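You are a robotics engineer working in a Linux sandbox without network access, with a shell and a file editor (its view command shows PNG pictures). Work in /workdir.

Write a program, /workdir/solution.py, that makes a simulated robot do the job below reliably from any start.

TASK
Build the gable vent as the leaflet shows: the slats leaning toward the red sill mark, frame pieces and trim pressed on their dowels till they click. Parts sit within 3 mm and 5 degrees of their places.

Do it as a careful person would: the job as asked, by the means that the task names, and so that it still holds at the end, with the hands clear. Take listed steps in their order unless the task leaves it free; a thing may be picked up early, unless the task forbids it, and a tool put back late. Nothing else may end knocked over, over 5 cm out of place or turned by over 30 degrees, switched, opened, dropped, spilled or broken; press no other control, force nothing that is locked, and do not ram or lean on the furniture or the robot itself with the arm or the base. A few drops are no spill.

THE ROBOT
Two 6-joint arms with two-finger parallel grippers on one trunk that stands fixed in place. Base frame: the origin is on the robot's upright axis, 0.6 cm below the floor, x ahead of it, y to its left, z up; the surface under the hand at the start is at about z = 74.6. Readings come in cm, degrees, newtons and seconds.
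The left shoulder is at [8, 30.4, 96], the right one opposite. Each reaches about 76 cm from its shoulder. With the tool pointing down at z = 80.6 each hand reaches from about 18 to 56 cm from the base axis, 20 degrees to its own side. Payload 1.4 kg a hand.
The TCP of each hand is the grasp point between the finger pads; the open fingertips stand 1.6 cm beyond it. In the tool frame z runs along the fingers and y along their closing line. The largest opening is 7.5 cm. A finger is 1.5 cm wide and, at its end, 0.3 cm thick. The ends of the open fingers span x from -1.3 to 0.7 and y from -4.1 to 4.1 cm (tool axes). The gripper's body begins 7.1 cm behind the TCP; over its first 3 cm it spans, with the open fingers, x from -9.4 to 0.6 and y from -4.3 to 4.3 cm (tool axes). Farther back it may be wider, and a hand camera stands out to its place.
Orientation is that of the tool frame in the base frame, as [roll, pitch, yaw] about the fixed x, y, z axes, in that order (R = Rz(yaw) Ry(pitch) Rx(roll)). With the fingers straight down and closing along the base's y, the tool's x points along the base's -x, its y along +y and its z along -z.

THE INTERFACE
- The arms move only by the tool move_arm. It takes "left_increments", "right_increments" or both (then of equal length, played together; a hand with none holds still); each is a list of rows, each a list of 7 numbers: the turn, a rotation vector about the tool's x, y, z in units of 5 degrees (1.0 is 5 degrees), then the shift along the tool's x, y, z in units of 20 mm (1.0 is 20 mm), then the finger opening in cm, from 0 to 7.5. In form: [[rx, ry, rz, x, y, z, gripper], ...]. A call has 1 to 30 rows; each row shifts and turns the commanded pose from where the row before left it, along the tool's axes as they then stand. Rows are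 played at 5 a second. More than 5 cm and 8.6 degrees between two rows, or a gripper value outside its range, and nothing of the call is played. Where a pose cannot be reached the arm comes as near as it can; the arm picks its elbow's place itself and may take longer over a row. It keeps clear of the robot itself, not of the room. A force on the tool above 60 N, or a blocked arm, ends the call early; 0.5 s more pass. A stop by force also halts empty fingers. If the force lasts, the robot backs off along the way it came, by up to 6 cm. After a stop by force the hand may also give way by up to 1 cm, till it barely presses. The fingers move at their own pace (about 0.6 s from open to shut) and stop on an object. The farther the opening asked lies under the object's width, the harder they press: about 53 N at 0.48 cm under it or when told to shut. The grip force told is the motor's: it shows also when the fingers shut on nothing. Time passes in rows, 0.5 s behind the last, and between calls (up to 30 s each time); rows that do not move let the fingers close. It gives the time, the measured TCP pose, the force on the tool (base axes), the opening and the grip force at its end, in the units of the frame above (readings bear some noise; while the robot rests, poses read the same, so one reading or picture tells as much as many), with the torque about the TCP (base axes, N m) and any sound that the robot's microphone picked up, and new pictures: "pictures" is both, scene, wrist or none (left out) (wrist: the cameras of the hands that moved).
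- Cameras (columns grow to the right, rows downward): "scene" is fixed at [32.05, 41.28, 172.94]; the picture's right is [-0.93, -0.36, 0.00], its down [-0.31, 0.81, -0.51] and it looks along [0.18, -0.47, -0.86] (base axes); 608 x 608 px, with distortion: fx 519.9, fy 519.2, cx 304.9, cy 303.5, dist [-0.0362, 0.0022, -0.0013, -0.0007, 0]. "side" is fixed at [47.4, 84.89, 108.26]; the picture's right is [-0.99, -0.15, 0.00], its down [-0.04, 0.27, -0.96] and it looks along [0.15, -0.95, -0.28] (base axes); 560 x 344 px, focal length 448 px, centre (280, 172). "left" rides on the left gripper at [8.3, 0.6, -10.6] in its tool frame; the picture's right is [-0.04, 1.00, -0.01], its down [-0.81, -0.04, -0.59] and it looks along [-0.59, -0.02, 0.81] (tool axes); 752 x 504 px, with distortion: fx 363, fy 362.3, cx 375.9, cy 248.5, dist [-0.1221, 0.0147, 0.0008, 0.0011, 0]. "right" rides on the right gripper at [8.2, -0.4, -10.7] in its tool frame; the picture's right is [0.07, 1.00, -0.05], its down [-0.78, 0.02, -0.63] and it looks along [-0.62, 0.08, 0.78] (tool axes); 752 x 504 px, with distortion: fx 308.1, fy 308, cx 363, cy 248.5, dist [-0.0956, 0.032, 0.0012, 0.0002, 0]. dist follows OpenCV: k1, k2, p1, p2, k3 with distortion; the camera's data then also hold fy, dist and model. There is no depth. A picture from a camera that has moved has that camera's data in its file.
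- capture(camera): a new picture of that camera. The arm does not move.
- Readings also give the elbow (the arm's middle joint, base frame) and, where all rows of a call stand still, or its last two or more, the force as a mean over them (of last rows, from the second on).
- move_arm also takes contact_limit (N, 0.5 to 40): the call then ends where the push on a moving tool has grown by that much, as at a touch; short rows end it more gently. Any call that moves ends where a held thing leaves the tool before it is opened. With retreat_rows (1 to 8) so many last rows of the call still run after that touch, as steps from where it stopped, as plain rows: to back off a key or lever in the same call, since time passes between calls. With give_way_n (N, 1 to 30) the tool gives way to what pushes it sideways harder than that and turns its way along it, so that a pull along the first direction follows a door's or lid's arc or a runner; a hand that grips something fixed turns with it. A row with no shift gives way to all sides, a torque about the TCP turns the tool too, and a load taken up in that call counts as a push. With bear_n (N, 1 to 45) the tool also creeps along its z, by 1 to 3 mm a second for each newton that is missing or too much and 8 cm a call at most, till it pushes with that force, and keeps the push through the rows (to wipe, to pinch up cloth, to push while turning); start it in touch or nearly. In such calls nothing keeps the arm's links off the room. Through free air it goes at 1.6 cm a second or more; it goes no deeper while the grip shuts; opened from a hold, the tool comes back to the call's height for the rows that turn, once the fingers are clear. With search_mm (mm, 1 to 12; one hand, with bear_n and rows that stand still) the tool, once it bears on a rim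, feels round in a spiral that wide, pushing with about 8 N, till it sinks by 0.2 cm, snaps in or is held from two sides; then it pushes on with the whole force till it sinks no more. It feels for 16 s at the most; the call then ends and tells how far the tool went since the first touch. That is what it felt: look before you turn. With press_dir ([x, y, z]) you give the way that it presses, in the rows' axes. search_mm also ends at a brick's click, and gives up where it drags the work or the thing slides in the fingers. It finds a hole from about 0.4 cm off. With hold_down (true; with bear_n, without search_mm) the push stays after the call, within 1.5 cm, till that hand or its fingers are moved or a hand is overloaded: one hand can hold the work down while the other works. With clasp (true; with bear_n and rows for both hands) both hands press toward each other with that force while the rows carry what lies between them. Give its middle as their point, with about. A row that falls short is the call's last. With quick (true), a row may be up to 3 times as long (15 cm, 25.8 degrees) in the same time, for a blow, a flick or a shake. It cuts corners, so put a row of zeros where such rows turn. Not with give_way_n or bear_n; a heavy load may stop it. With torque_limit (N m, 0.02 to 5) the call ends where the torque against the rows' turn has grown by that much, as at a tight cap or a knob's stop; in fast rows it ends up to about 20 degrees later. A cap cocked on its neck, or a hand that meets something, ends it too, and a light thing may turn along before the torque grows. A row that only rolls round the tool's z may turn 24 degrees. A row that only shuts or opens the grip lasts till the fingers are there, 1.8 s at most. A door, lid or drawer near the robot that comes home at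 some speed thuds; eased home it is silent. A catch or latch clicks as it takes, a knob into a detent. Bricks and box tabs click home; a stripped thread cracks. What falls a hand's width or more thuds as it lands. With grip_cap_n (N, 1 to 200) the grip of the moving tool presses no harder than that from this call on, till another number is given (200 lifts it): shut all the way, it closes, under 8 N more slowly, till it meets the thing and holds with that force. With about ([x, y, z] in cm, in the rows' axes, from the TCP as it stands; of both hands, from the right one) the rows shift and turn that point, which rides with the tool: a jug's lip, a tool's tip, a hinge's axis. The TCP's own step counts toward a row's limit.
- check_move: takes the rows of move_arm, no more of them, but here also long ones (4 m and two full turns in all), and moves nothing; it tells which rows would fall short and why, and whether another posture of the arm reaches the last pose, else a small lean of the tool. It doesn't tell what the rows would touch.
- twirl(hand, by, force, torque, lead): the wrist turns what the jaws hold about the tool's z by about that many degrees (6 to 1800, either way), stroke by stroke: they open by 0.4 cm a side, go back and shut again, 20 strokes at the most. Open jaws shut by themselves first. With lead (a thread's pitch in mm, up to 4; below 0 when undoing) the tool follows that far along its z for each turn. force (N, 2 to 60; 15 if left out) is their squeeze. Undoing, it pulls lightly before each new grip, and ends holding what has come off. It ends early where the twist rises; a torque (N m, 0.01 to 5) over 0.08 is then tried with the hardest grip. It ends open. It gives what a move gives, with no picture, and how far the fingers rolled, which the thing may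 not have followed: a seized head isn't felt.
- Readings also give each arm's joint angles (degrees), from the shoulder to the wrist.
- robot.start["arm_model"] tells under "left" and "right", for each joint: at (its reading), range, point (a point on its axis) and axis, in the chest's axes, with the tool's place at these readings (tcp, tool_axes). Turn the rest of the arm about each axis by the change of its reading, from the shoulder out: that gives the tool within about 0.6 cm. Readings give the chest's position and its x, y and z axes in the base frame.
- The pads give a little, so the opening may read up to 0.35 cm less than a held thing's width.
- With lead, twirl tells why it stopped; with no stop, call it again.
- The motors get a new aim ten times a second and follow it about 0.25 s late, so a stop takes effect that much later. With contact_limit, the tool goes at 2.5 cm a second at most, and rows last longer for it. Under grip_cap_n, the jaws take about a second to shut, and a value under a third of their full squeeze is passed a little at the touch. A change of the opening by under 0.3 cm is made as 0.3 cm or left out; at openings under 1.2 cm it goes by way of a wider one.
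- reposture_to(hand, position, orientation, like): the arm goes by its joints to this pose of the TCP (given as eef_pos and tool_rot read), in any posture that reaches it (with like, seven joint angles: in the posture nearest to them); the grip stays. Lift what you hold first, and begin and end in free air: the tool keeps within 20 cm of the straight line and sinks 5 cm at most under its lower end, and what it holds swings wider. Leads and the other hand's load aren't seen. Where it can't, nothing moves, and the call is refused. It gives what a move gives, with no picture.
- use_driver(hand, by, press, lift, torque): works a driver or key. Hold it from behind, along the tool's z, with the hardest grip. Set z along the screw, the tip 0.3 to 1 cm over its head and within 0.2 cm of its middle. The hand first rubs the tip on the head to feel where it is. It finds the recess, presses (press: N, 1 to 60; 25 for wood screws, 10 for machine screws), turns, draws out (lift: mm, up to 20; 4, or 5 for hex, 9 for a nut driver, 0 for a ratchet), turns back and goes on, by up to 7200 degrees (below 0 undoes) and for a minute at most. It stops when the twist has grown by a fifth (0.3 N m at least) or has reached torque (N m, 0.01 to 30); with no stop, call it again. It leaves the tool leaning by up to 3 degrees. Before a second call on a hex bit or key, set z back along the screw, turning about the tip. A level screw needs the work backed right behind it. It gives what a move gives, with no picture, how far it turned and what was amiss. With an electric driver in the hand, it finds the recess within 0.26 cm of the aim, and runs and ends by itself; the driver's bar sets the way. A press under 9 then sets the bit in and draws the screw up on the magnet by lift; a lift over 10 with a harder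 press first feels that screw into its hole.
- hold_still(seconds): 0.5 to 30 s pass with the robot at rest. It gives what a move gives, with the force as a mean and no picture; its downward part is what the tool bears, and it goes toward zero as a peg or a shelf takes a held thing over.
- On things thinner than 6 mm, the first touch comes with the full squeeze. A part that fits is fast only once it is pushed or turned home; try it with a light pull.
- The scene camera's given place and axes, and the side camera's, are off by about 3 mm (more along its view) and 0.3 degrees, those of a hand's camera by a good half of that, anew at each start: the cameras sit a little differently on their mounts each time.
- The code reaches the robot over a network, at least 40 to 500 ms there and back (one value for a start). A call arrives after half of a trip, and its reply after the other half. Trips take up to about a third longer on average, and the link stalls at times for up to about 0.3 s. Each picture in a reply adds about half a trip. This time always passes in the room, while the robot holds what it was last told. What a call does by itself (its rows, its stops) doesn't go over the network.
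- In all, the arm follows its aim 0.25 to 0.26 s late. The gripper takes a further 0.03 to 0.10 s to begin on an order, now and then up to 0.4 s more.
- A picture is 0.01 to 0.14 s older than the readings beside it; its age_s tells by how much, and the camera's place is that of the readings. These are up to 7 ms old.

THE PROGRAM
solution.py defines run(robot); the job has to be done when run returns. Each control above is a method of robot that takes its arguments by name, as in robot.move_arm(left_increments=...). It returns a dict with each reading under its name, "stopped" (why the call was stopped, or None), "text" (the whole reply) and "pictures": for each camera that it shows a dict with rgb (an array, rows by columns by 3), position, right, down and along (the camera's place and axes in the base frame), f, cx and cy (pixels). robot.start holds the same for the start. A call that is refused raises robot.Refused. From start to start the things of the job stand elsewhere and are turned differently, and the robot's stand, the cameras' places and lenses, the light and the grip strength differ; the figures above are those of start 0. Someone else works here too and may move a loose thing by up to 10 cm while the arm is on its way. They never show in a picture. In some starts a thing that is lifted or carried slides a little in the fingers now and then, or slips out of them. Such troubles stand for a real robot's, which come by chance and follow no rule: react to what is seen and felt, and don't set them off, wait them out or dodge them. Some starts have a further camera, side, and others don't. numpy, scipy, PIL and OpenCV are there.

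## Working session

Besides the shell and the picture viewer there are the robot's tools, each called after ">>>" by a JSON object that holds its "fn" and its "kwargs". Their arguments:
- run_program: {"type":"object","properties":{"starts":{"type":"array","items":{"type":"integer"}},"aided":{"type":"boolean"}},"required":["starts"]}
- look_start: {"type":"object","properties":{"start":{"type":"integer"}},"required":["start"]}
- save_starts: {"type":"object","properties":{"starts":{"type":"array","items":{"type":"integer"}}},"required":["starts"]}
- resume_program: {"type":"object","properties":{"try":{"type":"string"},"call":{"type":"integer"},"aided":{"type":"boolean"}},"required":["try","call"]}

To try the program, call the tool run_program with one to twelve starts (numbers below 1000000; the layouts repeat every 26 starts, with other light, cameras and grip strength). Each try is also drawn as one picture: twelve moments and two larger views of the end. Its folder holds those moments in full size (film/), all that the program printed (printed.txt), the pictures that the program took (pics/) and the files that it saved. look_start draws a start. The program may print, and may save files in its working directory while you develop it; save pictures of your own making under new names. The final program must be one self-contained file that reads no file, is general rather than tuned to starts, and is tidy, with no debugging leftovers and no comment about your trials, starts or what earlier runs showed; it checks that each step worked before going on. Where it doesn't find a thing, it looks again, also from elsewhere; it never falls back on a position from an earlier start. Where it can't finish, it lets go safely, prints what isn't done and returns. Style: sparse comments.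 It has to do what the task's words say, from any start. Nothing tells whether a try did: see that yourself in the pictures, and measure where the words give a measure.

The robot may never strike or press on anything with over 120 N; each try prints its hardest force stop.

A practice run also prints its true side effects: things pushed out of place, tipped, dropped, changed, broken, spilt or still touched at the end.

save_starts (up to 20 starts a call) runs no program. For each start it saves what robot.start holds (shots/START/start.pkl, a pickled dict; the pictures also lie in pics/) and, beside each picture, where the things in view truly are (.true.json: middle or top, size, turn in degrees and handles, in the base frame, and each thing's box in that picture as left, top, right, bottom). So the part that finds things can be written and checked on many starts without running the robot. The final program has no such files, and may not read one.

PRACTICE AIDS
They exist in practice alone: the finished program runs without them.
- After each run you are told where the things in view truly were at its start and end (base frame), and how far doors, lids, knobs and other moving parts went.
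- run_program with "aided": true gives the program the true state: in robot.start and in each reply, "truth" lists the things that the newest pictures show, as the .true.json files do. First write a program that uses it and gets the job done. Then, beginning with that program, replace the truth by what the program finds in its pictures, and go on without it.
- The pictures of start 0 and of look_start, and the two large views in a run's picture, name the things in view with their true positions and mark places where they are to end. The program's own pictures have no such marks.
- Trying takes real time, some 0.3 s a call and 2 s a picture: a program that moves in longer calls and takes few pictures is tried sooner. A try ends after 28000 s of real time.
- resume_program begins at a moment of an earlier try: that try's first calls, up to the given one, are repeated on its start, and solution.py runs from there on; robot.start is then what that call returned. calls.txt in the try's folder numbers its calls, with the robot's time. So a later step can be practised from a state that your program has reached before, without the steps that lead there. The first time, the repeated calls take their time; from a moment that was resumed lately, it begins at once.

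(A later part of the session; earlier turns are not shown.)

```bash
cd /workdir && cat src/g_plan.py
```

```text
# ---------------------------------------------------------------- planning

NO = 40.0  # a cost from here on means that it can't be done
RANDOM = np.random.default_rng(0)
# A grasp's figures: which way round, place along the part, tilt, depth, gap beside the part, skew in yaw and in roll.
WAY, ALONG, TILT, DEPTH, GAP, YAW, ROLL = range(7)
FINGER_BALLS = [(0, 1.1, 0.65), (0, 0, 0.7), (-1.3, 0, 0.7), (-0.2, -1.5, 0.9), (-1.5, -1.5, 0.9), (-2.8, -1.5, 0.9),
                (-0.6, -3.3, 1.3), (-2.4, -3.3, 1.3), (-4.2, -3.3, 1.3), (-1.1, -5.5, 1.8), (-4.3, -5.5, 1.8),
                (-7.5, -5.5, 1.8)]
ROUGH_HAND = np.array([(x, k * (r - 0.45), z, r, k) for x, z, r in FINGER_BALLS for k in (-1, 1)]
                      + [(x, y, -7.8, 2.3, 0) for x, y in grid((-7.8, -4.4, -1), (-3.4, 0, 3.4))]
                      + [(*ball, 0) for ball in HAND_BALLS])
ROUGH_RADII = np.r_[ROUGH_HAND[:, 3], np.full(sum(len(c) for _, c in LIMBS), LIMB_RADIUS)]
SHY_RADII = ROUGH_RADII + 1.3 * (ROUGH_RADII == LIMB_RADIUS)  # the robot keeps its arms farther apart than they are thick
SLIPPED = shift(0.3 * Z) @ turn("y", 6)  # how a grip may give while its part is worked in
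LENS, GAZE = np.array([8.3, 0, -10.6]), np.array([-0.6, 0, 0.8])


def search(cheap, dear, low, high, count=3000, share=250, rounds=3, first=None, fixed=0):
    """Random search in a box. `dear` is only added for the samples that `cheap` ranks best. Best come first."""
    low, high = np.array(low, float), np.array(high, float)
    x = RANDOM.uniform(low, high, (count, len(low)))
    x = first(x) if first else x
    found, costs = x[:0], np.zeros(0)
    for k in range(rounds + 1):
        cost = in_batches(cheap, x, 500)
        best = np.argsort(cost + RANDOM.uniform(0, 6 if k == 0 else 20, len(x)))[:share]
        found, costs = np.vstack([found, x[best]]), np.r_[costs, cost[best] + dear(x[best])]
        order = np.argsort(costs)
        found, costs = found[order], costs[order]
        x = np.repeat(found[:20], share // 12, 0)
        steps = RANDOM.normal(size=x.shape) * (high - low) * 0.12 / 2 ** k * (RANDOM.random(x.shape) < 0.6)
        x[:, fixed:] = np.clip(x + steps, low, high)[:, fixed:]
    return found, costs


def shortage(value, least, weight):
    """A cost that grows as a margin shrinks, and forbids what is under the least."""
    return np.where(value > least, weight / np.maximum(value, least), NO + weight / least + 2 * (least - value) / weight)


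def strain(q):
    return shortage(slack(q), 2, 8) + (q[..., 4] / 70) ** 4


def crowding(gaps, weight=0.3):
    return (shortage(gaps, 0.06, weight) - weight / 3).sum(-1)


def grazing(tools):
    """The cost of a hand camera that looks level rather than down."""
    level = 1 + tools[..., 2, :3] @ GAZE
    return 2 * level + 5 * level ** 4


def rough_hand(tools, width):
    return apply(tools, ROUGH_HAND[:, :3] + np.multiply.outer(width, ROUGH_HAND[:, 4:] * Y) / 2)


def rough_arm(arm, q, width):
    return np.concatenate([rough_hand(arm.base @ forward(arm.side, q + arm.errors[0]), width), arm.limbs(q)], -2)


def ball_gap(a, b):
    square = (a * a).sum(-1)[..., None] + (b * b).sum(-1)[..., None, :] - 2 * a @ np.swapaxes(b, -1, -2)
    return (np.sqrt(np.maximum(square, 0)) - SHY_RADII[:a.shape[-2], None] - SHY_RADII[:b.shape[-2]]).min((-1, -2))


class Handle:
    """A bar to be gripped across its x from the side of its z; `pose` places it in its part."""

    def __init__(self, pose, half, weight=1.0):
        self.pose, self.half, self.weight = pose, half, weight

    @classmethod
    def facing(cls, part, direction):
        pose = max(turn("y", (0, 90, 180, 270)), key=lambda T: T[:3, 2] @ direction)
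        return cls(pose, abs(pose[:3, :3].T @ part.shape.half), part.shape.half.prod() / 30)

    def bounds(self, skew):
        high = np.array([1, self.half[1] - 1.2, 68, min(2 * self.half[2] - 0.1, 3.4), 1.3, 42 * skew, 30 * skew])
        low = -high
        low[[DEPTH, GAP]] = 0.35, 0.3
        return low, high

    def tools(self, x, skew=1):
        return (self.pose @ shift(x[:, [ALONG]] * Y + (self.half[2] - x[:, [DEPTH]]) * Z) @ turn("z", skew * x[:, YAW])
                @ turn("y", skew * x[:, ROLL]) @ turn("x", x[:, TILT]) @ turn("z", np.where(x[:, WAY] > 0, 90, -90))
                @ DOWN @ shift(-TIP * Z))

    def opening(self, x):
        yaw, roll = np.radians(abs(x[:, [YAW, ROLL]])).T
        return 2 * (self.half[0] / np.cos(yaw) + (0.8 + x[:, DEPTH]) * np.tan(yaw) + x[:, DEPTH] * np.sin(roll) + x[:, GAP])

    def closing_way(self, x):
        """Points that the pads pass as they close, in tool axes."""
        across = np.linspace(self.half[0] + 0.15, self.opening(x) / 2, 7).T
        return (np.hstack([across, -across])[..., None, None] * Y + PAD).reshape(len(x), -1, 3)

    def insecurity(self, x):
        bite = x[:, DEPTH] - self.half[0] * np.radians(abs(x[:, ROLL]))
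        skew = abs(x[:, YAW]) * self.half[1] / 60 + abs(x[:, ROLL]) / 5 * max(self.half[0], 1)
        from_lens = box_distance(apply(inv(self.pose) @ self.tools(x), LENS[None])[:, 0], np.array([[0 * Z, self.half]]))
        return (shortage(bite, 0.3, 1.5) * (1 + self.weight * (x[:, ALONG] / 4) ** 2) + skew + (x[:, TILT] / 60) ** 2
                + (0.45 / x[:, GAP]) ** 2 + (5 / np.maximum(from_lens - 1.5, 0.5)) ** 2 + NO * (self.opening(x) > WIDEST))


def mostly_straight(x):
    x[:, [YAW, ROLL]] *= RANDOM.random((len(x), 2)) < 0.45
    return x


def varied(x, costs, count):
    """The best grasp of each sort."""
    sorts = np.c_[x[:, WAY] > 0, np.rint(x[:, ALONG] / 1.2), np.rint(x[:, TILT] / 18)]
    index = np.sort(np.unique(sorts, axis=0, return_index=True)[1])
    return index[costs[index] < NO][:count]


class Grasp:
    def __init__(self, arm, handle, x, cost):
        self.arm, self.cost, self.width, self.up = arm, cost, 2 * handle.half[0], handle.pose[:3, 2]
        self.tool, self.squared = handle.tools(x[None])[0], handle.tools(x[None], 0)[0]
        self.opening, self.depth = min(handle.opening(x[None])[0], WIDEST), x[DEPTH] / np.cos(np.radians(x[TILT]))


class Planner:
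    def __init__(self, world):
        self.world, self.failed_grasps = world, []

    def picks(self, arm, part, handle, more_cheap=lambda x: 0, more_dear=lambda x: 0, skew=1):
        world, pose, others = self.world, part.pose, self.world.known(part)
        if part.kind == "slat" and abs(pose[2, 2]) > 0.9:  # a skew grip would wedge it in its rack
            skew = 0

        def cheap(x):
            tools = pose @ handle.tools(x)
            reach = np.maximum(*(strain(arm.solve_roughly(tools @ shift(-back * Z))) for back in (0, 5)))
            known_bad = sum(8 * np.exp(-norm(between(tool, tools) / (25, 25, 25, 4, 4, 4))) for tool in self.failed_grasps)
            return handle.insecurity(x) + reach + grazing(tools) / 2 + known_bad + more_cheap(x)

        def dear(x):
            tools, unrolled = pose @ handle.tools(x), pose @ handle.tools(x * (np.arange(7) != ROLL))
            squared = apply(shift(0.4 * Z) @ unrolled @ inv(handle.tools(x, 0)), part.shape.hull)
            swept = ramp(world.clearance(squared, 0, others)[:, 1:], -0.1, -0.5).sum(1)
            pads = handle.closing_way(x)
            caught = np.c_[world.clearance(apply(tools, pads), 0, others)[:, 1:],
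                           box_distance(apply(handle.tools(x, 0), pads), part.shape.solids)].min(1)
            return (crowding(world.hand_clearance(tools, handle.opening(x), [part, *others])) + more_dear(x)
                    + crowding(world.hand_clearance(tools @ shift(-6 * Z), WIDEST, []))
                    + 5 * skew * swept + 16 * ramp(caught, 0.1, -0.1))

        return search(cheap, dear, *handle.bounds(skew), count=6000, first=mostly_straight)

    def seatings(self, arm, part, seat, grips):
        """For grips in the part's axes: the cost of reaching the seat the better way round, and which way that is."""
        poses = self.world.seat_pose(seat) @ part.shape.flips[:2]
        tools = poses[:, None] @ grips
        up, threaded = poses[0, :3, 2], part.kind in ("rail", "short trim")
        steps = (-1.5 * up, (2 * part.shape.half[2] + 2) * up + (0.4 + threaded) * X)
        cost = np.maximum(*(strain(arm.solve_roughly(shift(step) @ tools)) for step in steps))
        pad = apply(grips, [[0, 0, 0.6]])[:, 0]
        tilt = np.degrees(np.arccos(np.clip(-grips[:, 2, 2], -1, 1)))
        awkward = (tilt / 35) ** 2 + (pad[:, 1] / part.shape.half[1] * 4) ** 2 + NO * (abs(grips[:, 0, 1]) < 0.98)
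        return cost.min(0) + awkward + grazing(grips), cost.argmin(0)

    def room_at_seat(self, part, seat, grips, flips):
        """The cost of the hand's room at the seat, and how far above it a slat is better let go."""
        heights, left_to_press = (np.arange(0, 3.1, 0.6), 0) if part.kind == "slat" else (np.zeros(1), 0.3)
        tools = [self.world.seat_pose(seat) @ shift(up * Z) @ part.shape.flips[flips] @ grips for up in heights + left_to_press]
        width, things = 2 * part.shape.half[0] + 0.7, self.world.known(part)
        cost = np.array([crowding(self.world.hand_clearance(t, width, things)) for t in tools]) + heights[:, None]
        return cost.min(0), heights[cost.argmin(0)]

    def seating(self, arm, seat):
        """For the part as it is held: the cost of seating it, its way round, and the height at which to let go."""
        part, grips = arm.held, inv(arm.held.local)[None]
        reach, flips = self.seatings(arm, part, seat, grips)
        room, heights = self.room_at_seat(part, seat, grips, flips)
        return reach[0] + 1.4 * room[0], part.shape.flips[flips[0]], heights[0]

    def seating_cost(self, arm, part, seat, handle):
        def cheap(x):
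            return self.seatings(arm, part, seat, handle.tools(x, 0))[0]

        def dear(x):
            grips = handle.tools(x, 0) @ SLIPPED
            return self.room_at_seat(part, seat, grips, self.seatings(arm, part, seat, grips)[1])[0]
        return cheap, dear

    def first_grasp(self, part, seat):
        """The best way to take a part up, be it carried straight to its seat or handed over."""
        handle, options = Handle.facing(part, part.pose[2, :3]), []
        arms = [a for a in self.world.arms.values() if norm((part.middle - shoulder(a.side))[:2]) < 66 + part.shape.half[1]]
        for arm in arms if handle.pose[2, 2] > 0.9 else ():
            x, costs = self.picks(arm, part, handle, *self.seating_cost(arm, part, seat, handle))
            options.append(Grasp(arm, handle, x[0], costs[0]))
        for arm in arms if min([o.cost for o in options], default=NO) > 13 else ():
            x, costs = self.picks(arm, part, handle)
            index = varied(x, costs, 50)
            if len(index):
                k, _, taking = self.handover(arm, part, seat, handle.tools(x[index], 0), 2 * handle.half[0], costs[index])
                options.append(Grasp(arm, handle, x[index[k]], min(taking.cost + 2, costs[index[k]] / 4 + 0.7 * NO)))
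        return min(options, key=lambda o: o.cost, default=None)

    def handover(self, giver, part, seat, grips, width, grip_costs):
        """Which of the giver's grips, the part's pose between the hands, and the other hand's grasp."""
        world, taker, handle = self.world, self.world.other(giver), Handle.facing(part, Z)
        reach, room = self.seating_cost(taker, part, seat, handle)
        low, high = handle.bounds(0)
        low[GAP] = high[GAP] = 1.0
        x, costs = search(lambda x: handle.insecurity(x) + np.minimum(reach(x), 15), room, low, high, share=500, rounds=0)
        index = varied(x, np.minimum(costs, NO - 1), 70)
        x, costs, takes = x[index], costs[index], handle.tools(x[index])
        hands = rough_hand(takes, handle.opening(x))
        pairs = np.array([shortage(ball_gap(hand, hands), 0.9, 4) for hand in rough_hand(grips, width)])
        pairs += np.add.outer(grip_costs, costs)
        first, second = np.unravel_index(np.argsort(pairs, axis=None)[:120], pairs.shape)
        wrists = [apply(T, [[-4.4, 0, -22]])[:, 0] for T in (grips[first], takes[second])]
        left = unit(wrists[0] - wrists[1]) * SIDE[giver.side]
        ahead = unit(np.cross(left, wrists[0] + wrists[1]))
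        level = shift(0 * left)
        level[:, :3, :3] = np.stack([ahead, left, np.cross(ahead, left)], 1)

        def unpack(y):
            k = y[:, 0].astype(int)
            poses = shift(y[:, 1:4]) @ turn("z", y[:, 4]) @ turn("x", y[:, 5]) @ turn("y", y[:, 6]) @ level[k]
            return k, poses, giver.solve_roughly(poses @ grips[first[k]]), taker.solve_roughly(poses @ takes[second[k]])

        def cheap(y):
            k, poses, giving, taking = unpack(y)
            backed = [arm.solve_roughly(poses @ grip @ shift(-6 * Z))
                      for arm, grip in ((giver, grips[first[k]]), (taker, takes[second[k]]))]
            return (pairs[first[k], second[k]] + sum(map(strain, (giving, taking, *backed))) + (y[:, 3] - world.table) / 10
                    + 4 * ramp(world.inland(y[:, 1:4]), 14, 2))

        def dear(y):
            _, poses, giving, taking = unpack(y)
            arms, things = [rough_arm(giver, giving, width), rough_arm(taker, taking, 5)], world.known(part)
            gaps = [world.clearance(balls, ROUGH_RADII + 1.5, things) for balls in arms]
            gaps.append(world.clearance(apply(poses, part.shape.hull), 1.5, things))
            return sum(crowding(g.min(1, keepdims=True), 1) for g in gaps) + shortage(ball_gap(*arms), 0.8, 1)

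        y, cost = search(cheap, dear, (0, 26, -16, world.table + 8, -45, -45, -100),
                         (len(first) - 1e-6, 52, 16, world.table + 28, 45, 45, 25), count=8000, share=150, fixed=1)
        (k,), (pose,) = unpack(y[:1])[:2]
        return first[k], pose, Grasp(taker, handle, x[second[k]], cost[0])

    def pressing(self, point, newtons):
        """The arm and the pose of its shut fingers that bear on a point with the least twist in the wrist."""
        world, options = self.world, []

        def unpack(x):
            tools = turn("x", x[:, 0]) @ turn("y", x[:, 1]) @ turn("z", x[:, 2]) @ DOWN
            tips = apply(tools, FINGERTIPS)
            weights = np.exp((tips[..., 2].min(1, keepdims=True) - tips[..., 2]) / 0.03)
            return shift(point - np.einsum("nk,nkj->nj", weights / weights.sum(1, keepdims=True), tips)) @ tools

        for arm in world.arms.values():
            def cheap(x):
                q = arm.solve_roughly(unpack(x))
                give = arm.give(q + arm.errors[0], -newtons * Z, apply(inv(arm.base), point))
                return (strain(q) + strain(arm.solve_roughly(shift(3 * Z) @ unpack(x))) + abs(q[:, 5]) / 200
                        + 8 * np.log1p(((give / (25, 25, 25, 4, 4, 4)) ** 2).sum(1)))

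            def dear(x):
                return crowding(world.hand_clearance(shift(0.5 * Z) @ unpack(x), 0, world.known()))

            x, costs = search(cheap, dear, (-33, -33, -180), (33, 33, 180), count=9000, share=100, rounds=4)
            options.append((costs[0], arm, unpack(x[:1])[0]))
        return min(options, key=lambda o: o[0])

    def resting_place(self, arm):
        """A pose of the hand in which it can let go of its part, just above the table."""
        world, part = self.world, arm.held
        grip, things = inv(part.local), world.known(part)

        def unpack(x):
            poses = turn("z", x[:, 3]) @ turn("y", 90 * x[:, 0].astype(int))
            poses[:, :3, 3] = np.c_[x[:, 1], x[:, 2] * SIDE[arm.side], world.table + 0.5 + abs(poses[:, 2, :3]) @ part.shape.half]
            return poses

        def cheap(x):
            reach = sum(strain(arm.solve_roughly(shift(up * Z) @ unpack(x) @ grip)) for up in (0, 8))
            return reach + shortage(world.inland(unpack(x)[:, :3, 3]), 7, 20) + norm(x[:, 1:3] - (42, 30)) / 10

        def dear(x):
            return (crowding(world.clearance(apply(unpack(x), part.shape.hull), 0, things))
                    + crowding(world.hand_clearance(unpack(x) @ grip, arm.width + 1.5, things)))

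        return unpack(search(cheap, dear, (0, 25, 8, -180), (3.99, 60, 58, 180), 12000, fixed=1)[0][:1])[0] @ grip

    def side_room(self, poses):
        """How far the frame's outline stays from all that lies on the table."""
        frame = self.world.frame
        points = np.vstack([apply(b.pose, b.shape.hull) for b in self.world.known(frame) if b.parent is None] + [0 * Z])
        points = points[np.unique(np.rint(points[:, :2]), axis=0, return_index=True)[1]]

        def room(some):
            out = abs(apply(inv(some), points[abs(points[:, 1]) < 40]))
            return np.maximum(out[..., 0] - frame.shape.half[0], out[..., 1] - frame.shape.half[1]).min(-1, initial=4)
        return in_batches(room, poses, 300)

    def spot_cost(self, poses, seats):
        """How hard it is to reach the seats with the frame at these poses."""
        world, total = self.world, 0
        x, bulk = np.zeros((18, 7)), np.vstack([HAND_BALLS[1:4], grid((-8.8, 0), (-4.2, 4.2), [-7.4], [1.3])])
        x[:, [WAY, TILT, DEPTH]] = grid((-1, 1), range(-48, 49, 12), [1])
        for seat in seats:
            parts = [p for p in world.known() if p.kind == seat.kind and not p.fixed]
            half, costs = world.shapes[seat.kind].half, []
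            grips = seat.local(world.size) @ Handle(shift((2 * half[2] + 2) * Z), half).tools(x)
            balls = apply(poses[:, None] @ grips, bulk[:, :3])
            cramped = shortage((box_distance(balls, TRUNK[:1]) - bulk[:, 3]).min(2) - 3, 0.3, 3)
            for arm in world.arms.values():
                far_side = sum(p.middle[1] * SIDE[arm.side] for p in parts) < 0
                reach = strain(arm.solve_roughly(shift(X) @ poses[:, None] @ grips))
                costs.append((reach + cramped + (x[:, TILT] / 35) ** 2 + grazing(grips)).min(1) + 3 * far_side)
            middles = apply(poses, world.size * seat.place[None])[:, 0, :2]
            stretch = np.min([norm(middles - shoulder(side)[:2]) for side in SIDE], 0) * (seat.kind != "slat")
            total = total + np.min(costs, 0) / 2 + (np.maximum(stretch - 50, 0) / 3.5) ** 2
        return total

    def frame_way(self, seats, margin):
        """Poses that lead the frame between its neighbours to a spot that is better by a margin, if there is one."""
        world, frame = self.world, self.world.frame

        def unpack(cells):
            moves = (cells - start) * (2, 1, 7.5)
            return shift(frame.middle + moves * (1, 1, 0)) @ turn("z", heading(frame.pose[:2, 0]) + moves[:, 2])

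        start, size = np.array([22, 30, 28]), (31, 61, 57)
        cells = grid(*(range(1, n - 1) for n in size)).astype(int)
        places = frame.middle[:2] + (cells - start)[:, :2] * (2, 1)
        cells = cells[(world.inland(places) > 5) & (abs(places[:, 1]) < max(abs(frame.middle[1]) + 2, 22))]
        corners = apply(unpack(cells), CORNERS[::2] * frame.shape.half)[..., 0]
        cells = cells[(corners.max(1) < world.farthest) & (corners.min(1) > 15)]
        room = self.side_room(unpack(cells))
        toll, length = np.full((2, *size), 1e6)
        toll[tuple(cells.T)] = 3 * np.maximum(1.5 - room, 0) ** 2 + 1e6 * (room < -2.2)
        steps = grid(*[(-1, 0, 1)] * 3).astype(int)
        length[tuple(start)], strides = 0, norm(steps * (2, 1, 2))
        for _ in range(70):
            length = np.minimum(length, grey_erosion(length, structure=-strides.reshape(3, 3, 3)) + toll)
        costs = (length[tuple(cells.T)] / 25 + shortage(room, 0.5, 3)
                 + shortage(world.inland(apply(unpack(cells), frame.shape.dowels)).min(1), 0.8, 3))
        index = RANDOM.permutation(np.flatnonzero((costs < NO) & (unpack(cells)[:, 0, 3] < 58)))[:4000]
        if not len(index):
            return []
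        costs = costs[index] + in_batches(lambda poses: self.spot_cost(poses, seats), unpack(cells[index]), 500)
        if costs.min() + margin > self.spot_cost(frame.pose[None], seats)[0]:
            return []
        way = [cells[index[costs.argmin()]]]
        while (way[-1] != start).any():
            way.append(way[-1] + steps[np.argmin(length[tuple((way[-1] + steps).T)] + 0.99 * strides)])
        way = np.array(way[::-1], float)
        for _ in range(2):
            way[1:-1] = (way[:-2] + way[1:-1] + way[2:]) / 3
        return unpack(way)

    def frame_grasp(self, way):
        """The grasp on the frame or a piece of it that goes farthest along a way, and that part of the way."""
        world, frame = self.world, self.world.frame
        handles = [Handle(shift(centre) @ turn("z", 90 * (half[0] > half[1])), np.r_[np.sort(half[:2]), half[2]])
                   for centre, half in frame.shape.boxes[1:]]
        handles += [Handle(part.local, part.shape.half) for part in world.parts if part.fixed and part.kind != "slat"]
        things, options = world.known(*world.stack(frame)), []
        for handle, arm in itertools.product(handles, world.arms.values()):
            def reached(poses, grips):
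                return np.all([slack(arm.solve_roughly(shift(up * Z) @ poses @ grips)) > 3 for up in (0, 3)], 0)

            def undone(good):
                left = 1 - np.cumprod(good, 0).mean(0)
                return 20 * left + 5 * (left > 0)

            some = way[np.linspace(1, len(way) - 1, 5).astype(int), None]
            x, costs = self.picks(arm, frame, handle, lambda x: undone(reached(some, handle.tools(x))), skew=0)
            for k in varied(x, costs, 15):
                grasp = Grasp(arm, handle, x[k], costs[k])
                good = reached(way, grasp.tool) & (world.hand_clearance(way @ grasp.tool, grasp.opening, things).min(1) > 0.05)
                cost = grasp.cost - undone(reached(some[:, 0], grasp.tool)) + undone(good)
                options.append((cost, grasp, way[:np.cumprod(good).sum()]))
        return min((o for o in options if len(o[2]) > 1), key=lambda o: o[0], default=(NO, None, []))[1:]

    def path_gaps(self, arm, q, width):
        """Along postures: the least gap to the surroundings, and to the other arm."""
        world, other = self.world, self.world.other(arm)
        things = [body for body in world.known() if body is not arm.held and (not arm.held or body.parent is not arm.held)]
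        balls, others = rough_arm(arm, q, width), rough_arm(other, other.q, other.width)
        gaps, between_arms = world.clearance(balls, ROUGH_RADII, things).min(1), ball_gap(balls, others)
        if arm.held:
            poses = arm.tool(q) @ arm.held.local
            gaps = np.minimum(gaps, world.clearance(apply(poses, arm.held.shape.hull), 0, things).min(1))
            load = box_distance(apply(inv(poses), others), arm.held.shape.boxes) - ROUGH_RADII
            between_arms = np.minimum(between_arms, load.min(1))
        return gaps, between_arms

    def route(self, arm, goal, width):
        """Postures to pass on the way to a goal, and whether that way is safe."""
        ends = np.array([arm.q, goal])
        tools = arm.tool(ends)
        end_gaps = np.minimum(*self.path_gaps(arm, ends, width))

        def danger(stops):
            q = np.vstack([joint_steps(arm.side, a, b, 2.0, 7.0) for a, b in zip([arm.q, *stops], stops)])
            from_ends = norm(rough_hand(arm.tool(q), 0)[:, None] - rough_hand(tools, 0)).max(-1)
            wanted = np.minimum((end_gaps - 0.3 + 0.12 * from_ends).min(1), 2.5)
            return (wanted - np.minimum(*self.path_gaps(arm, q, width))).max()

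        count = 400
        steps = RANDOM.uniform((-6, -5, -1), (4, 5, 14), (count, 2, 3)) * RANDOM.choice((0, 0.5, 1), (count, 2, 1))
        vias = arm.solve(shift(steps) @ tools @ shift(-norm(steps)[..., None] * RANDOM.random((count, 2, 1)) * Z))
        high = (arm.q + goal) / 2 + RANDOM.uniform((-15, -40, -15, -25, -20, -20), (15, 0, 15, 15, 20, 20), (count, 6))
        ways = [[a, *([m] if k % 2 else []), b, goal] for k, ((a, b), m) in enumerate(zip(vias, high))]
        ways = [way for way in ways if slack(np.array(way)).min() > min(1, slack(ends).min() - 0.5)]
        ways.sort(key=lambda way: norm(np.diff([arm.q, *way], axis=0) * (1, 1, 1, 0.5, 0.5, 0.3)).sum())
        best = np.inf, [goal]
        for way in [[goal]] + ways[::4]:
            best = min(best, (danger(way), way), key=lambda pair: pair[0])
            if best[0] <= 0:
                break
        return best[1], best[0] < 0.3

    def viewpoint(self, arm, points, normals, headroom, seen, postures):
        """A posture that best adds to what is `seen` of points with these normals, clear of the other arm's postures."""
        world, lens, middle = self.world, arm.lens, points.mean(0)
        other = world.other(arm)
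        others = rough_arm(other, np.array([other.q, *postures]), other.width)
        lens.pose, things = np.eye(4), world.known(arm.held)
        upward = np.degrees(np.arctan(0.2 * lens.size[1] / lens.focal[1]))

        def unpack(x):
            eyes = shift(middle) @ turn("z", x[:, 0]) @ turn("y", 90 + x[:, 1]) @ shift(-x[:, [2]] * Z)
            cameras = eyes @ turn("z", x[:, 3]) @ turn("x", x[:, 4] - upward) @ turn("y", x[:, 5])
            return cameras, arm.solve_roughly(cameras @ inv(arm.camera.local))

        def sharpness(cameras, hidden=False):
            rays = cameras[:, None, :3, 3] - points
            gain = lens.free(lens.project(apply(inv(cameras), points)), 15) * 25 / np.maximum(norm(rays), 17)
            gain = gain * np.maximum((unit(rays) * normals).sum(-1), 0) ** 2
            if hidden:
                offsets = others[len(others) // 2] - points[:, None]
                along = np.clip(np.einsum("pbk,npk->npb", offsets, unit(rays)), 0, norm(rays)[..., None])
                gain = gain * ((offsets ** 2).sum(-1) - along ** 2 > (ROUGH_RADII + 0.5) ** 2).all(-1)
            return np.maximum(gain, seen)

        def blindness(gain):
            return 30 * (1 - np.sqrt(gain).mean(1))

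        def cheap(x):
            cameras, q = unpack(x)
            hands = rough_hand(cameras @ inv(arm.camera.local), WIDEST)[:, ::6]
            cramped = ((hands[..., 2].min(1) < world.table + headroom) | (cameras[:, 0, 3] < TRUNK[0, 1, 0])
                       | (norm(hands[:, :, None] - others[0, ::3]).min((1, 2)) < 7))
            cost = strain(q) + 30 + abs(q - arm.q).max(1) / 120 + NO * cramped
            cost[cost < 45] += blindness(sharpness(cameras[cost < 45])) - 30
            return cost

        def dear(x):
            cameras, q = unpack(x)
            balls = rough_arm(arm, q, WIDEST)
            return (blindness(sharpness(cameras, True)) - blindness(sharpness(cameras))
                    + shortage(ball_gap(balls[:, None], others).min(1), 2, 6)
                    + crowding(world.clearance(balls, ROUGH_RADII + 2.5, things).min(1, keepdims=True))
                    + shortage((balls[..., 2] - ROUGH_RADII).min(1) - world.table - headroom, 0.1, 0.3))

        x, costs = search(cheap, dear, (-180, 15, 15, -180, -12, -25), (180, 90, 48, 180, 12, 25), count=9000, share=100)
        cameras, q = unpack(x[:1])
        gain = sharpness(cameras, True)
        return (q[0], gain[0]) if costs[0] < NO + blindness(gain) else (None, seen)


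def joint_steps(side, a, b, cm, degrees):
    """Postures from a to b, so close that the tool moves no more than this between two."""
    count = 1
    while True:
        q = np.linspace(a, b, count + 1)
        poses = forward(side, q)
        far, turned = apart(poses[:-1], poses[1:])
        excess = max(far.max() / cm, turned.max() / degrees, abs(b - a).max() / count / degrees / 1.3)
        if excess <= 1:
            return q[1:]
        count = int(count * excess) + 1
```

```bash
cd /workdir && cat src/h_motion.py src/i_survey.py src/e_world.py
```

```text
# ---------------------------------------------------------------- moving and looking


class Mishap(Exception):
    """A step didn't go as planned; `place` is where to look."""

    def __init__(self, what, place=None):
        super().__init__(what)
        self.place = place


class Halt(Mishap):
    """The robot ended a move early."""


class Rig:
    def __init__(self, robot):
        self.robot, self.world = robot, World(robot.start)
        self.planner, self.arms = Planner(self.world), self.world.arms
        self.reply, self.clicked = robot.start, False

    def take(self, reply):
        self.reply = reply
        self.clicked |= any(sound in str(reply.get("heard")) for sound in ("snap", "click"))
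        for side, arm in self.arms.items():
            arm.q, arm.width = inverse(side, read_pose(reply, side)), reply[side + "_width"]
            arm.visit(arm.q)

    def play(self, arm, aims, rest=1, **options):
        """Sends the arm's aim through these postures, one row each unless a step is too long for that."""
        aims = [arm.aim, *(np.clip(aim, JOINT_LOW, JOINT_HIGH) for aim in aims)]
        aims = np.vstack([arm.aim, *(joint_steps(arm.side, a, b, 4.8, 8.4) for a, b in zip(aims, aims[1:])),
                          *[aims[-1]] * rest])
        poses = forward(arm.side, aims)
        steps = between(np.eye(4), inv(poses[:-1]) @ poses[1:]) / (5, 5, 5, 2, 2, 2)
        rows = np.c_[steps.round(7), np.full(len(steps), arm.opening)].tolist()
        for k in range(0, len(rows), 30):
            self.take(self.robot.move_arm(**{arm.side + "_increments": rows[k:k + 30]}, **options))
            arm.aim = aims[:k + 31][-1]
            trouble = self.reply["stopped"] or next((v for k, v in self.reply.items() if "out of reach" in k), None)
            if trouble:
                arm.aim, arm.goal, arm.droop = arm.q, arm.q, np.zeros(6)
            for hand in self.arms.values():
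                if hand.held and hand.width < hand.clasp / 2:
                    part, hand.held = hand.held, None
                    part.forget()
                    raise Mishap(f"the {part.kind} slipped out of the fingers", hand.pose[:3, 3])
            if trouble:
                raise Halt(f"the {arm.side} arm was stopped: {trouble}", arm.pose[:3, 3])

    def follow(self, arm, path):
        """Moves through free air, and learns from where the joints come to rest."""
        arm.unsettle(False)
        self.play(arm, arm.lead(np.array(path), arm.q))
        arm.droop = np.clip(arm.droop + 0.6 * np.clip(path[-1] - arm.q, -2, 2), -2.5, 2.5)

    def push(self, arm, tools, forces, point):
        """Goes through poses while exerting these forces at a point, which is given in tool axes."""
        path = arm.solve(np.array(tools))
        gives = [arm.give(q, force, apply(forward(arm.side, q), point)) for q, force in zip(path + arm.errors[0], forces)]
        arm.unsettle(True)
        self.play(arm, arm.lead(path, arm.goal) + gives)

    def travel(self, arm, goal):
        width = arm.width if arm.held else max(arm.width, arm.opening)
        stops, safe = self.planner.route(arm, goal, width)
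        other = self.world.other(arm)
        if not safe and not other.held and abs(other.q - other.rest).max() > 5:
            self.go_through(other, self.planner.route(other, other.rest, other.width)[0])
            stops, safe = self.planner.route(arm, goal, width)
        if not safe:
            raise Mishap(f"no free way for the {arm.side} arm")
        self.go_through(arm, stops)

    def go_through(self, arm, stops):
        path = []
        for a, b in zip([arm.q, *stops], stops):
            if abs(b - a).max() > 0.3 or b is stops[-1]:
                near = b + (a - b) * min(0.5, 2.5 / (abs(b - a).max() + 1e-9))
                path += [*joint_steps(arm.side, a, near, 3.2, 7), (near + b) / 2, b]
        self.follow(arm, path)

    def glide(self, arm, tool, cm=1.0):
        path = arm.solve(line(arm.pose, tool, cm, 4))
        if slack(path).min() < min(-1, slack(arm.q) - 1):
            raise Mishap(f"out of the {arm.side} arm's reach")
        self.follow(arm, path)

    def settle(self, arm, tool, tolerance, points=((0, 0, TIP),), loose=np.zeros(3), tries=6):
        """Corrects till the points, in tool axes, are where they should be; along `loose` it matters less."""
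        droop = arm.droop
        for k in range(tries + 1):
            off = apply(arm.pose, points) - apply(tool, points)
            error = norm(off - 0.6 * np.outer(off @ loose, loose)).max()
            blocked = k >= min(3, tries) and norm(off).max() > 0.45
            if blocked or k == tries > 3 and error > 2 * tolerance:
                arm.droop = droop
            if blocked or error < tolerance or k == tries:
                return error
            self.glide(arm, tool)

    def grip(self, arm, opening):
        arm.opening = float(np.clip(opening, 0, WIDEST))
        self.play(arm, [], 2)

    def look(self, *cameras, focus=None):
        self.take(self.robot.hold_still(seconds=0.5))
        views = [self.world.view(name, self.robot.capture(camera=name)["pictures"][name]) for name in cameras]
        self.world.study(views, focus)
        return views

    def park(self, *arms):
        for arm in arms or self.arms.values():
            if arm.held:
                self.travel(arm, arm.solve(shift(8 * Z) @ self.planner.resting_place(arm)))
            elif abs(arm.q - arm.rest).max() > 5:
                self.travel(arm, arm.rest)

    def watch(self, arm, points, normals, headroom, seen=0, postures=()):
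        q, better = self.planner.viewpoint(arm, points, normals, headroom, seen, postures)
        stops, safe = ([], False) if q is None else self.planner.route(arm, q, WIDEST)
        if not safe:
            return seen
        arm.opening = WIDEST
        with contextlib.suppress(Halt):
            self.go_through(arm, stops)
        return better


# ---------------------------------------------------------------- keeping track of the things

SLANTS = unit(np.array([(-1, 0, 1.5), (0, 1, 1.5), (0, -1, 1.5), (1, 0, 1.5)]))
SEEN = 0.43
SEARCHES = [(["frame"], 0.5), (["board"], 0.3), (["left jamb", "right jamb"], 0.56), (["slat"], 0.56), (["long trim"], 0.56),
            (["rail"], 0.56), (["short trim"], 0.56)]


def evidence(bodies, views):
    return sum((view.met.get(body, 0) for view in views for body in bodies), np.zeros((2, 2)))


def gone(bodies, views):
    met = evidence(bodies, views)
    return met[0, 1] > 25 and agreement(met) < SEEN


class Surveyor(Rig):
    surveyed = False

    def tour(self, points, count):
        """Pictures of points from all sides, so many by each free hand."""
        normals, points = np.tile(SLANTS, (len(points), 1)), np.repeat(points, len(SLANTS), 0)
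        views, seen, free = [], np.zeros(len(points)), [arm for arm in self.arms.values() if not arm.held]
        for arm in free:
            own = points[:, 1] * SIDE[arm.side] > (points[:, 1] * SIDE[arm.side]).max() - 130 / len(free)
            for _ in range(count):
                seen[own] = self.watch(arm, points[own], normals[own], 15, seen[own])
                views += self.look(arm.side)
            self.park(arm)
        return views

    def find_frame(self):
        world = self.world
        for attempt in range(6):
            for view in self.tour(self.table_points(), 1) if attempt > 3 else self.look("scene"):
                Finder(world, [view]).find(["frame"], 0.42)
            if world.frame.local is not None:
                return
            for arm in self.arms.values():
                self.travel(arm, arm.rest + (RANDOM.uniform(-35, 35), 0, 0, 0, 0, 0))
        raise Mishap("the frame is nowhere to be seen")

    def table_points(self):
        return grid(range(26, 75, 8), range(-64, 65, 8), [self.world.table + 2])

    def mistrust(self, place):
        """Allows that the loose things round a place have been nudged."""
        for body in self.world.known(self.world.frame):
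            if body.parent is None and norm((body.middle - place)[:2]) < 45:
                body.doubt((0, 0, 2), (0.7, 0.7, 0), np.eye(4))

    def survey(self, near=None):
        """Looks round a place, and over the whole table if that isn't enough, for all that has no place or has left it."""
        world, views = self.world, []
        self.park()
        if world.frame.local is None:
            self.find_frame()
            views += self.look("scene") + self.tour(apply(world.frame.pose, world.frame.shape.dowels * 1.3), 1)
            world.balance_colours(views)
        else:
            views += self.look("scene")
        if near is not None:
            self.mistrust(near)
            views += self.tour(near * (1, 1, 0) + grid((-10, 0, 10), (-10, 0, 10), [world.table + 2]), 2)
            self.take_stock(views)
        for again in (False, True):
            if near is None and not again or any(body.local is None for body in (world.frame, *world.parts)):
                self.take_stock(views[:3] + self.tour(self.table_points(), 4))
        self.surveyed = True

    def take_stock(self, views):
        world, frame = self.world, self.world.frame
        world.balance_colours(views)
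        if frame.local is not None and len(world.stack(frame)) > 1 and gone(world.stack(frame), views):
            moves = grid(*[range(-12, 13, 4)] * 2, range(-30, 31, 15))
            starts = shift(moves * (1, 1, 0)) @ frame.pose @ turn("z", moves[:, 2])
            if not any(world.trace([view], frame, starts, 0.52, (0.1, 0.1, 5), (1.5, 1.5, 0.1)) for view in views[:4]):
                raise Mishap("the vent isn't where it was")
        for body in world.known():
            loose = not body.fixed and not isinstance(body.parent, Arm) and len(world.stack(body)) == 1
            double = any(other.kind == body.kind and norm(other.middle - body.middle) < 0.6 for other in world.known(body))
            if loose and (double or gone([body], views)):
                body.forget()
        finder = Finder(world, views)
        world.study(views)
        for slanted in (False, True):
            for kinds, least in SEARCHES:
                if finder.find(kinds, least - 0.08 * slanted, slanted):
                    world.study(views)
        for body in world.known():
            world.set_right(views, body)
        if frame.local is None:
            raise Mishap("the frame is nowhere to be seen")
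        if world.edge is None:
            world.edge = finder.table_edge()
        world.farthest = max(world.farthest, *(apply(b.pose, b.shape.hull)[:, 0].max() + 2 for b in world.known()))

    def confirm(self, body, *cameras):
        views = self.look(*cameras, focus=body)
        grade = agreement(evidence([body], views))
        if isinstance(body.parent, Arm) and grade < SEEN + 0.08:
            hand, slips = body.parent.pose, grid((-3, -1.5, 0, 1.5, 3), range(-45, 46, 15), (0, 1.2))
            starts = hand @ shift(slips * Z) @ turn("y", slips[:, 1]) @ body.local @ shift(slips[:, :1] * Y)
            if self.world.trace(views, body, starts, max(grade + 0.14, SEEN + 0.04), (1.5, 6, 1.5), (0.6, 0.15, 0.6), hand):
                views = self.look(*cameras, focus=body)
        if agreement(evidence([body], views)) < SEEN:
            raise Mishap(f"the {body.kind} isn't where it should be", body.middle)
        if self.world.set_right(views, body):
            raise Mishap(f"the {body.kind} is the other way up", body.middle)
        return views


# ---------------------------------------------------------------- the work table as it is believed to be

# The robot's platform, mast and shoulders, as boxes.
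TRUNK = np.array([[(0, 0, 82), (16, 45, 5.5)], [(0, 0, 130), (5, 5, 45)], *([shoulder(side), (6.5, 7, 7)] for side in SIDE)])
SCREEN_TINT = (0.99, 1, 1.035)
SIGHTING_FLOOR = np.diag([0.05, 0.05, 0.05, 0.012, 0.012, 0.012, 0.001]) ** 2


class Sighting:
    """What one picture tells about one body's pose relative to the camera."""

    def __init__(self, world, view, body, fit):
        self.world, self.view, self.body, self.size = world, view, body, world.size
        self.quality, self.count, self.relative = fit.quality, fit.count, inv(view.pose) @ fit.pose
        axes = np.eye(7)
        axes[:6, :6] = spread(1, 1, fit.pose)
        info, pull = 1.5 * axes.T @ fit.info @ axes, 1.5 * axes.T @ fit.pull
        soften = np.linalg.inv(np.eye(7) + info @ SIGHTING_FLOOR)
        values, vectors = np.linalg.eigh(soften @ info)
        values = np.sqrt(np.maximum(values, 1e-6))
        self.scale, self.residual = (vectors * values).T, vectors.T @ soften @ pull / values

    def __call__(self):
        camera, pose = self.view.camera, self.body.pose
        J = spread(1, 1, pose).T @ (self.body.jacobian(pose[:3, 3]) - camera.jacobian(pose[:3, 3]))
        off = np.r_[between(np.eye(4), inv(pose) @ camera.pose @ self.relative), self.size - self.world.size]
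        return self.scale @ np.vstack([J, self.world.rows[0]]), self.residual + self.scale @ off


class World:
    def __init__(self, start):
        self.belief, self.size, self.table, self.shapes = Belief(), 1.02, 74.5, {}
        self.rows = self.belief.enrol(np.diag([0.04, 1.0]), self.correct)
        self.correct(np.zeros(2))
        self.arms = {side: Arm(self.belief, side, start) for side in SIDE}
        self.overhead = Placed(self.belief)
        self.overhead.put(View(start["pictures"]["scene"]).pose, 0.3, (0.3, 0.3, 0.6))
        self.bodies = [Body(self.belief, kind, self.shapes) for kind, count in KIT.items() for _ in range(count)]
        # The arms stay short of what may stand behind the farthest thing of the kit.
        self.edge, self.farthest, self.gains = None, 62, {}
        self.frame, self.boards, self.parts = self.bodies[0], self.bodies[1:3], self.bodies[3:]

    def correct(self, step):
        self.size, self.table = self.size + step[0], self.table + step[1]
        self.shapes.update({kind: shape.scaled(self.size) for kind, shape in SHAPES.items()})

    def known(self, *but):
        return [body for body in self.bodies if body.local is not None and body not in but]

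    def stack(self, body):
        return [body, *(b for b in self.known() if b.parent is body)]

    def other(self, arm):
        return self.arms[OTHER[arm.side]]

    def seat_pose(self, seat):
        return self.frame.pose @ seat.local(self.size)

    def over_frame(self, part):
        return (abs(apply(inv(self.frame.pose) @ part.pose, part.shape.hull)) < self.frame.shape.half - 1)[:, :2].all(1).any()

    def inland(self, points):
        """How far points lie behind the table's near edge."""
        return points[..., :2] @ self.edge[:2] - self.edge[2]

    def lay_flat(self, body):
        """Takes in that a body lies on the table."""
        def measure():
            J, up = body.jacobian(body.middle), body.pose[:3, 2]
            half = body.shape.half[2]
            H = np.array([J[0], J[1], J[5] - self.rows[1] - half * self.rows[0]])
            z = np.array([np.degrees(up[1]), -np.degrees(up[0]), self.table + half - body.middle[2]])
            return H / 0.02, z / 0.02
        self.belief.learn([measure])

    def view(self, name, picture):
        view = View(picture)
        view.arm = self.arms.get(name)
        view.camera = view.arm.camera if view.arm else self.overhead
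        view.pose, view.q = view.camera.pose, view.arm and view.arm.q
        view.gain = self.gains.get(view.camera, 1)
        for arm in self.arms.values():
            block(view, arm.hulls(), 5 if arm is view.arm else 2)
        return view

    def balance_colours(self, views):
        """Takes each camera's colour cast out, going by the frame's grey screen."""
        points, others = apply(self.frame.pose, self.frame.shape.patches[0][1] * self.frame.shape.half), self.known(self.frame)
        for camera in {view.camera for view in views} - set(self.gains):
            own = [view for view in views if view.camera is camera]
            greys = np.vstack([lookup(view.rgb, view.project(points))[view.sees(points, others)] for view in own])
            if len(greys) > 8:
                self.gains[camera] = np.clip(np.median(greys[:, 1:2] / (greys + 0.1), 0) * SCREEN_TINT, 0.8, 1.25)
                for view in own:
                    view.gain = self.gains[camera]

    def together(self, body, anchor):
        root, vent = self.belief.root(body.jacobian(body.middle) - anchor.jacobian(body.middle)), self.stack(self.frame)
        return (body in vent) == (anchor in vent) and np.linalg.norm(root[:3]) / 20 + np.linalg.norm(root[3:]) < 0.3

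    def study(self, views, focus=None):
        """Matches the bodies to each picture, group by rigid group, then the one in focus to all pictures at once."""
        for view in views:
            if view.arm:
                view.arm.visit(view.q)
            view.pose, view.met = view.camera.pose, {}
            still = {body: body.at(body.pose) for body in self.known()}
            shown = {body: outline(view, thing, [t for t in still.values() if t is not thing], 7)[2].sum()
                     for body, thing in still.items() if body is not focus}
            waiting = sorted((body for body in shown if shown[body] >= 12), key=shown.get, reverse=True)
            while waiting:
                groups = [[b for b in waiting if self.together(b, anchor)] for anchor in waiting[:4]]
                group = max(groups, key=lambda bodies: sum(map(shown.get, bodies)))
                waiting = [body for body in waiting if body not in group]
                self.sight([view], group)
        if focus:
            self.sight(views, [focus], focus.parent is not self.frame)
        for arm in self.arms.values():
            arm.visit(arm.q)

    def sight(self, views, group, restless=False):
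        pivot = np.mean([body.middle for body in group], 0)
        roots = [self.belief.root(group[0].jacobian(pivot) - view.camera.jacobian(pivot)) for view in views]
        root = np.hstack([max(roots, key=np.linalg.norm), spread(0.1, 0.04)])
        things, others = [b.at(b.pose) for b in group], [b.at(b.pose) for b in self.known(*group)]
        whole, sightings = None, []
        for widen in (0.9, 4):
            if whole is None or whole.quality < (0.65 if restless else 0.45):
                draws = int(np.clip(1500 * np.linalg.norm(root[:3]) * widen, 300, 9000))
                fit = Fit(views, things, others, root * widen, pivot, draws=draws)
                whole = fit if whole is None or fit.quality > whole.quality + 0.08 else whole
        things = [t.at(whole.motion @ t.pose) for t in things]
        for view, (body, thing) in itertools.product(views, zip(group, things)):
            fit = Fit([view], [thing], things + others, spread(0.4, 0.08), draws=0, rounds=1, fine=True)
            view.met[body] = fit.met
            if min(whole.quality, fit.quality) > 0.36 and fit.count >= 12:
                sightings.append(Sighting(self, view, body, fit))
        surprises = [self.belief.surprise(*sighting()) for sighting in sightings if sighting.quality > 0.5]
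        if restless and max(surprises, default=0) > 6:
            group[0].doubt(3, 0.5)
        elif group[0] in self.stack(self.frame) and whole.count > 100 and min(surprises, default=0) > 5:
            self.frame.doubt((0, 0, 3), (1, 1, 0))
        sightings = [sighting for sighting in sightings if self.belief.surprise(*sighting()) < 9]
        if sightings:
            self.belief.learn(sightings)
        for view in views:
            view.pose = view.camera.pose

    def trace(self, views, body, starts, least, degrees, cm, axes=None):
        """Seeks a body and what rides on it from each of several starting poses, and tells whether it was found."""
        group = self.stack(body)
        others, root = [b.at(b.pose) for b in self.known(*group)], spread(degrees, cm, axes)
        fits = [Fit(views, [b.at(pose @ inv(body.pose) @ b.pose) for b in group], others, root, spacing=9) for pose in starts]
        best = max(fits, key=lambda fit: fit.quality * fit.count / (fit.count + 15))
        if best.quality > least:
            body.put(best.pose, np.divide(degrees, 5), np.divide(cm, 5), body.parent, axes)
        return best.quality > least

    def set_right(self, views, part):
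        """Turns a part's believed pose over if its dowels show on the other side, and tells whether it did."""
        others = [b.at(b.pose) for b in self.known(part)]
        for view in views if len(part.shape.dowels) == 2 and not part.fixed else ():
            if part in view.met and agreement(view.met[part]) > 0.5:
                for_it, against = (joinery(view, part.at(pose), others) for pose in part.pose @ turn("x", (0, 180)))
                part.right_way_up = min(part.right_way_up + for_it - against, 1.5)
        if part.right_way_up > -0.15:
            return False
        part.put(part.pose @ turn("x", 180), 1, 0.1, part.parent)
        part.right_way_up *= -1
        return True

    def clearance(self, points, radii, things):
        """For each cloud of balls, its gap to the bounds of the work space, then to each thing; 3 cm at most."""
        radii = np.broadcast_to(radii, points.shape[:-1])
        gaps = np.full((len(points), len(things) + 1), 3.0)
        floor = np.minimum(np.minimum(points[..., 2] - self.table, self.farthest - points[..., 0]) - radii, 3)
        close = points[..., 0] < 27
        floor[close] = np.minimum(floor[close], box_distance(points[close], TRUNK) - radii[close] - 0.5)
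        gaps[:, 0] = floor.min(1)
        low, high = (points - radii[..., None]).min(1) - 3, (points + radii[..., None]).max(1) + 3
        for k, thing in enumerate(things, 1):
            pose, solids = thing.pose, thing.shape.solids
            corners = apply(pose, (solids[:, None, 0] + CORNERS * solids[:, None, 1]).reshape(-1, 3))
            clouds = np.flatnonzero(((low < corners.max(0)) & (high > corners.min(0))).all(1))
            i, j = np.nonzero(points[clouds, :, 2] - radii[clouds] < corners[:, 2].max() + 3)
            i = clouds[i]
            local = apply(inv(pose), points[i, j])
            near = (abs(local) - (abs(solids[:, 0]) + solids[:, 1]).max(0)).max(1) - radii[i, j] < 3
            np.minimum.at(gaps[:, k], i[near], box_distance(local[near], solids) - radii[i, j][near])
        return gaps

    def hand_clearance(self, tools, width, things):
        return self.clearance(hand_points(tools, width), HAND_SKIN[:, 3], things)
```

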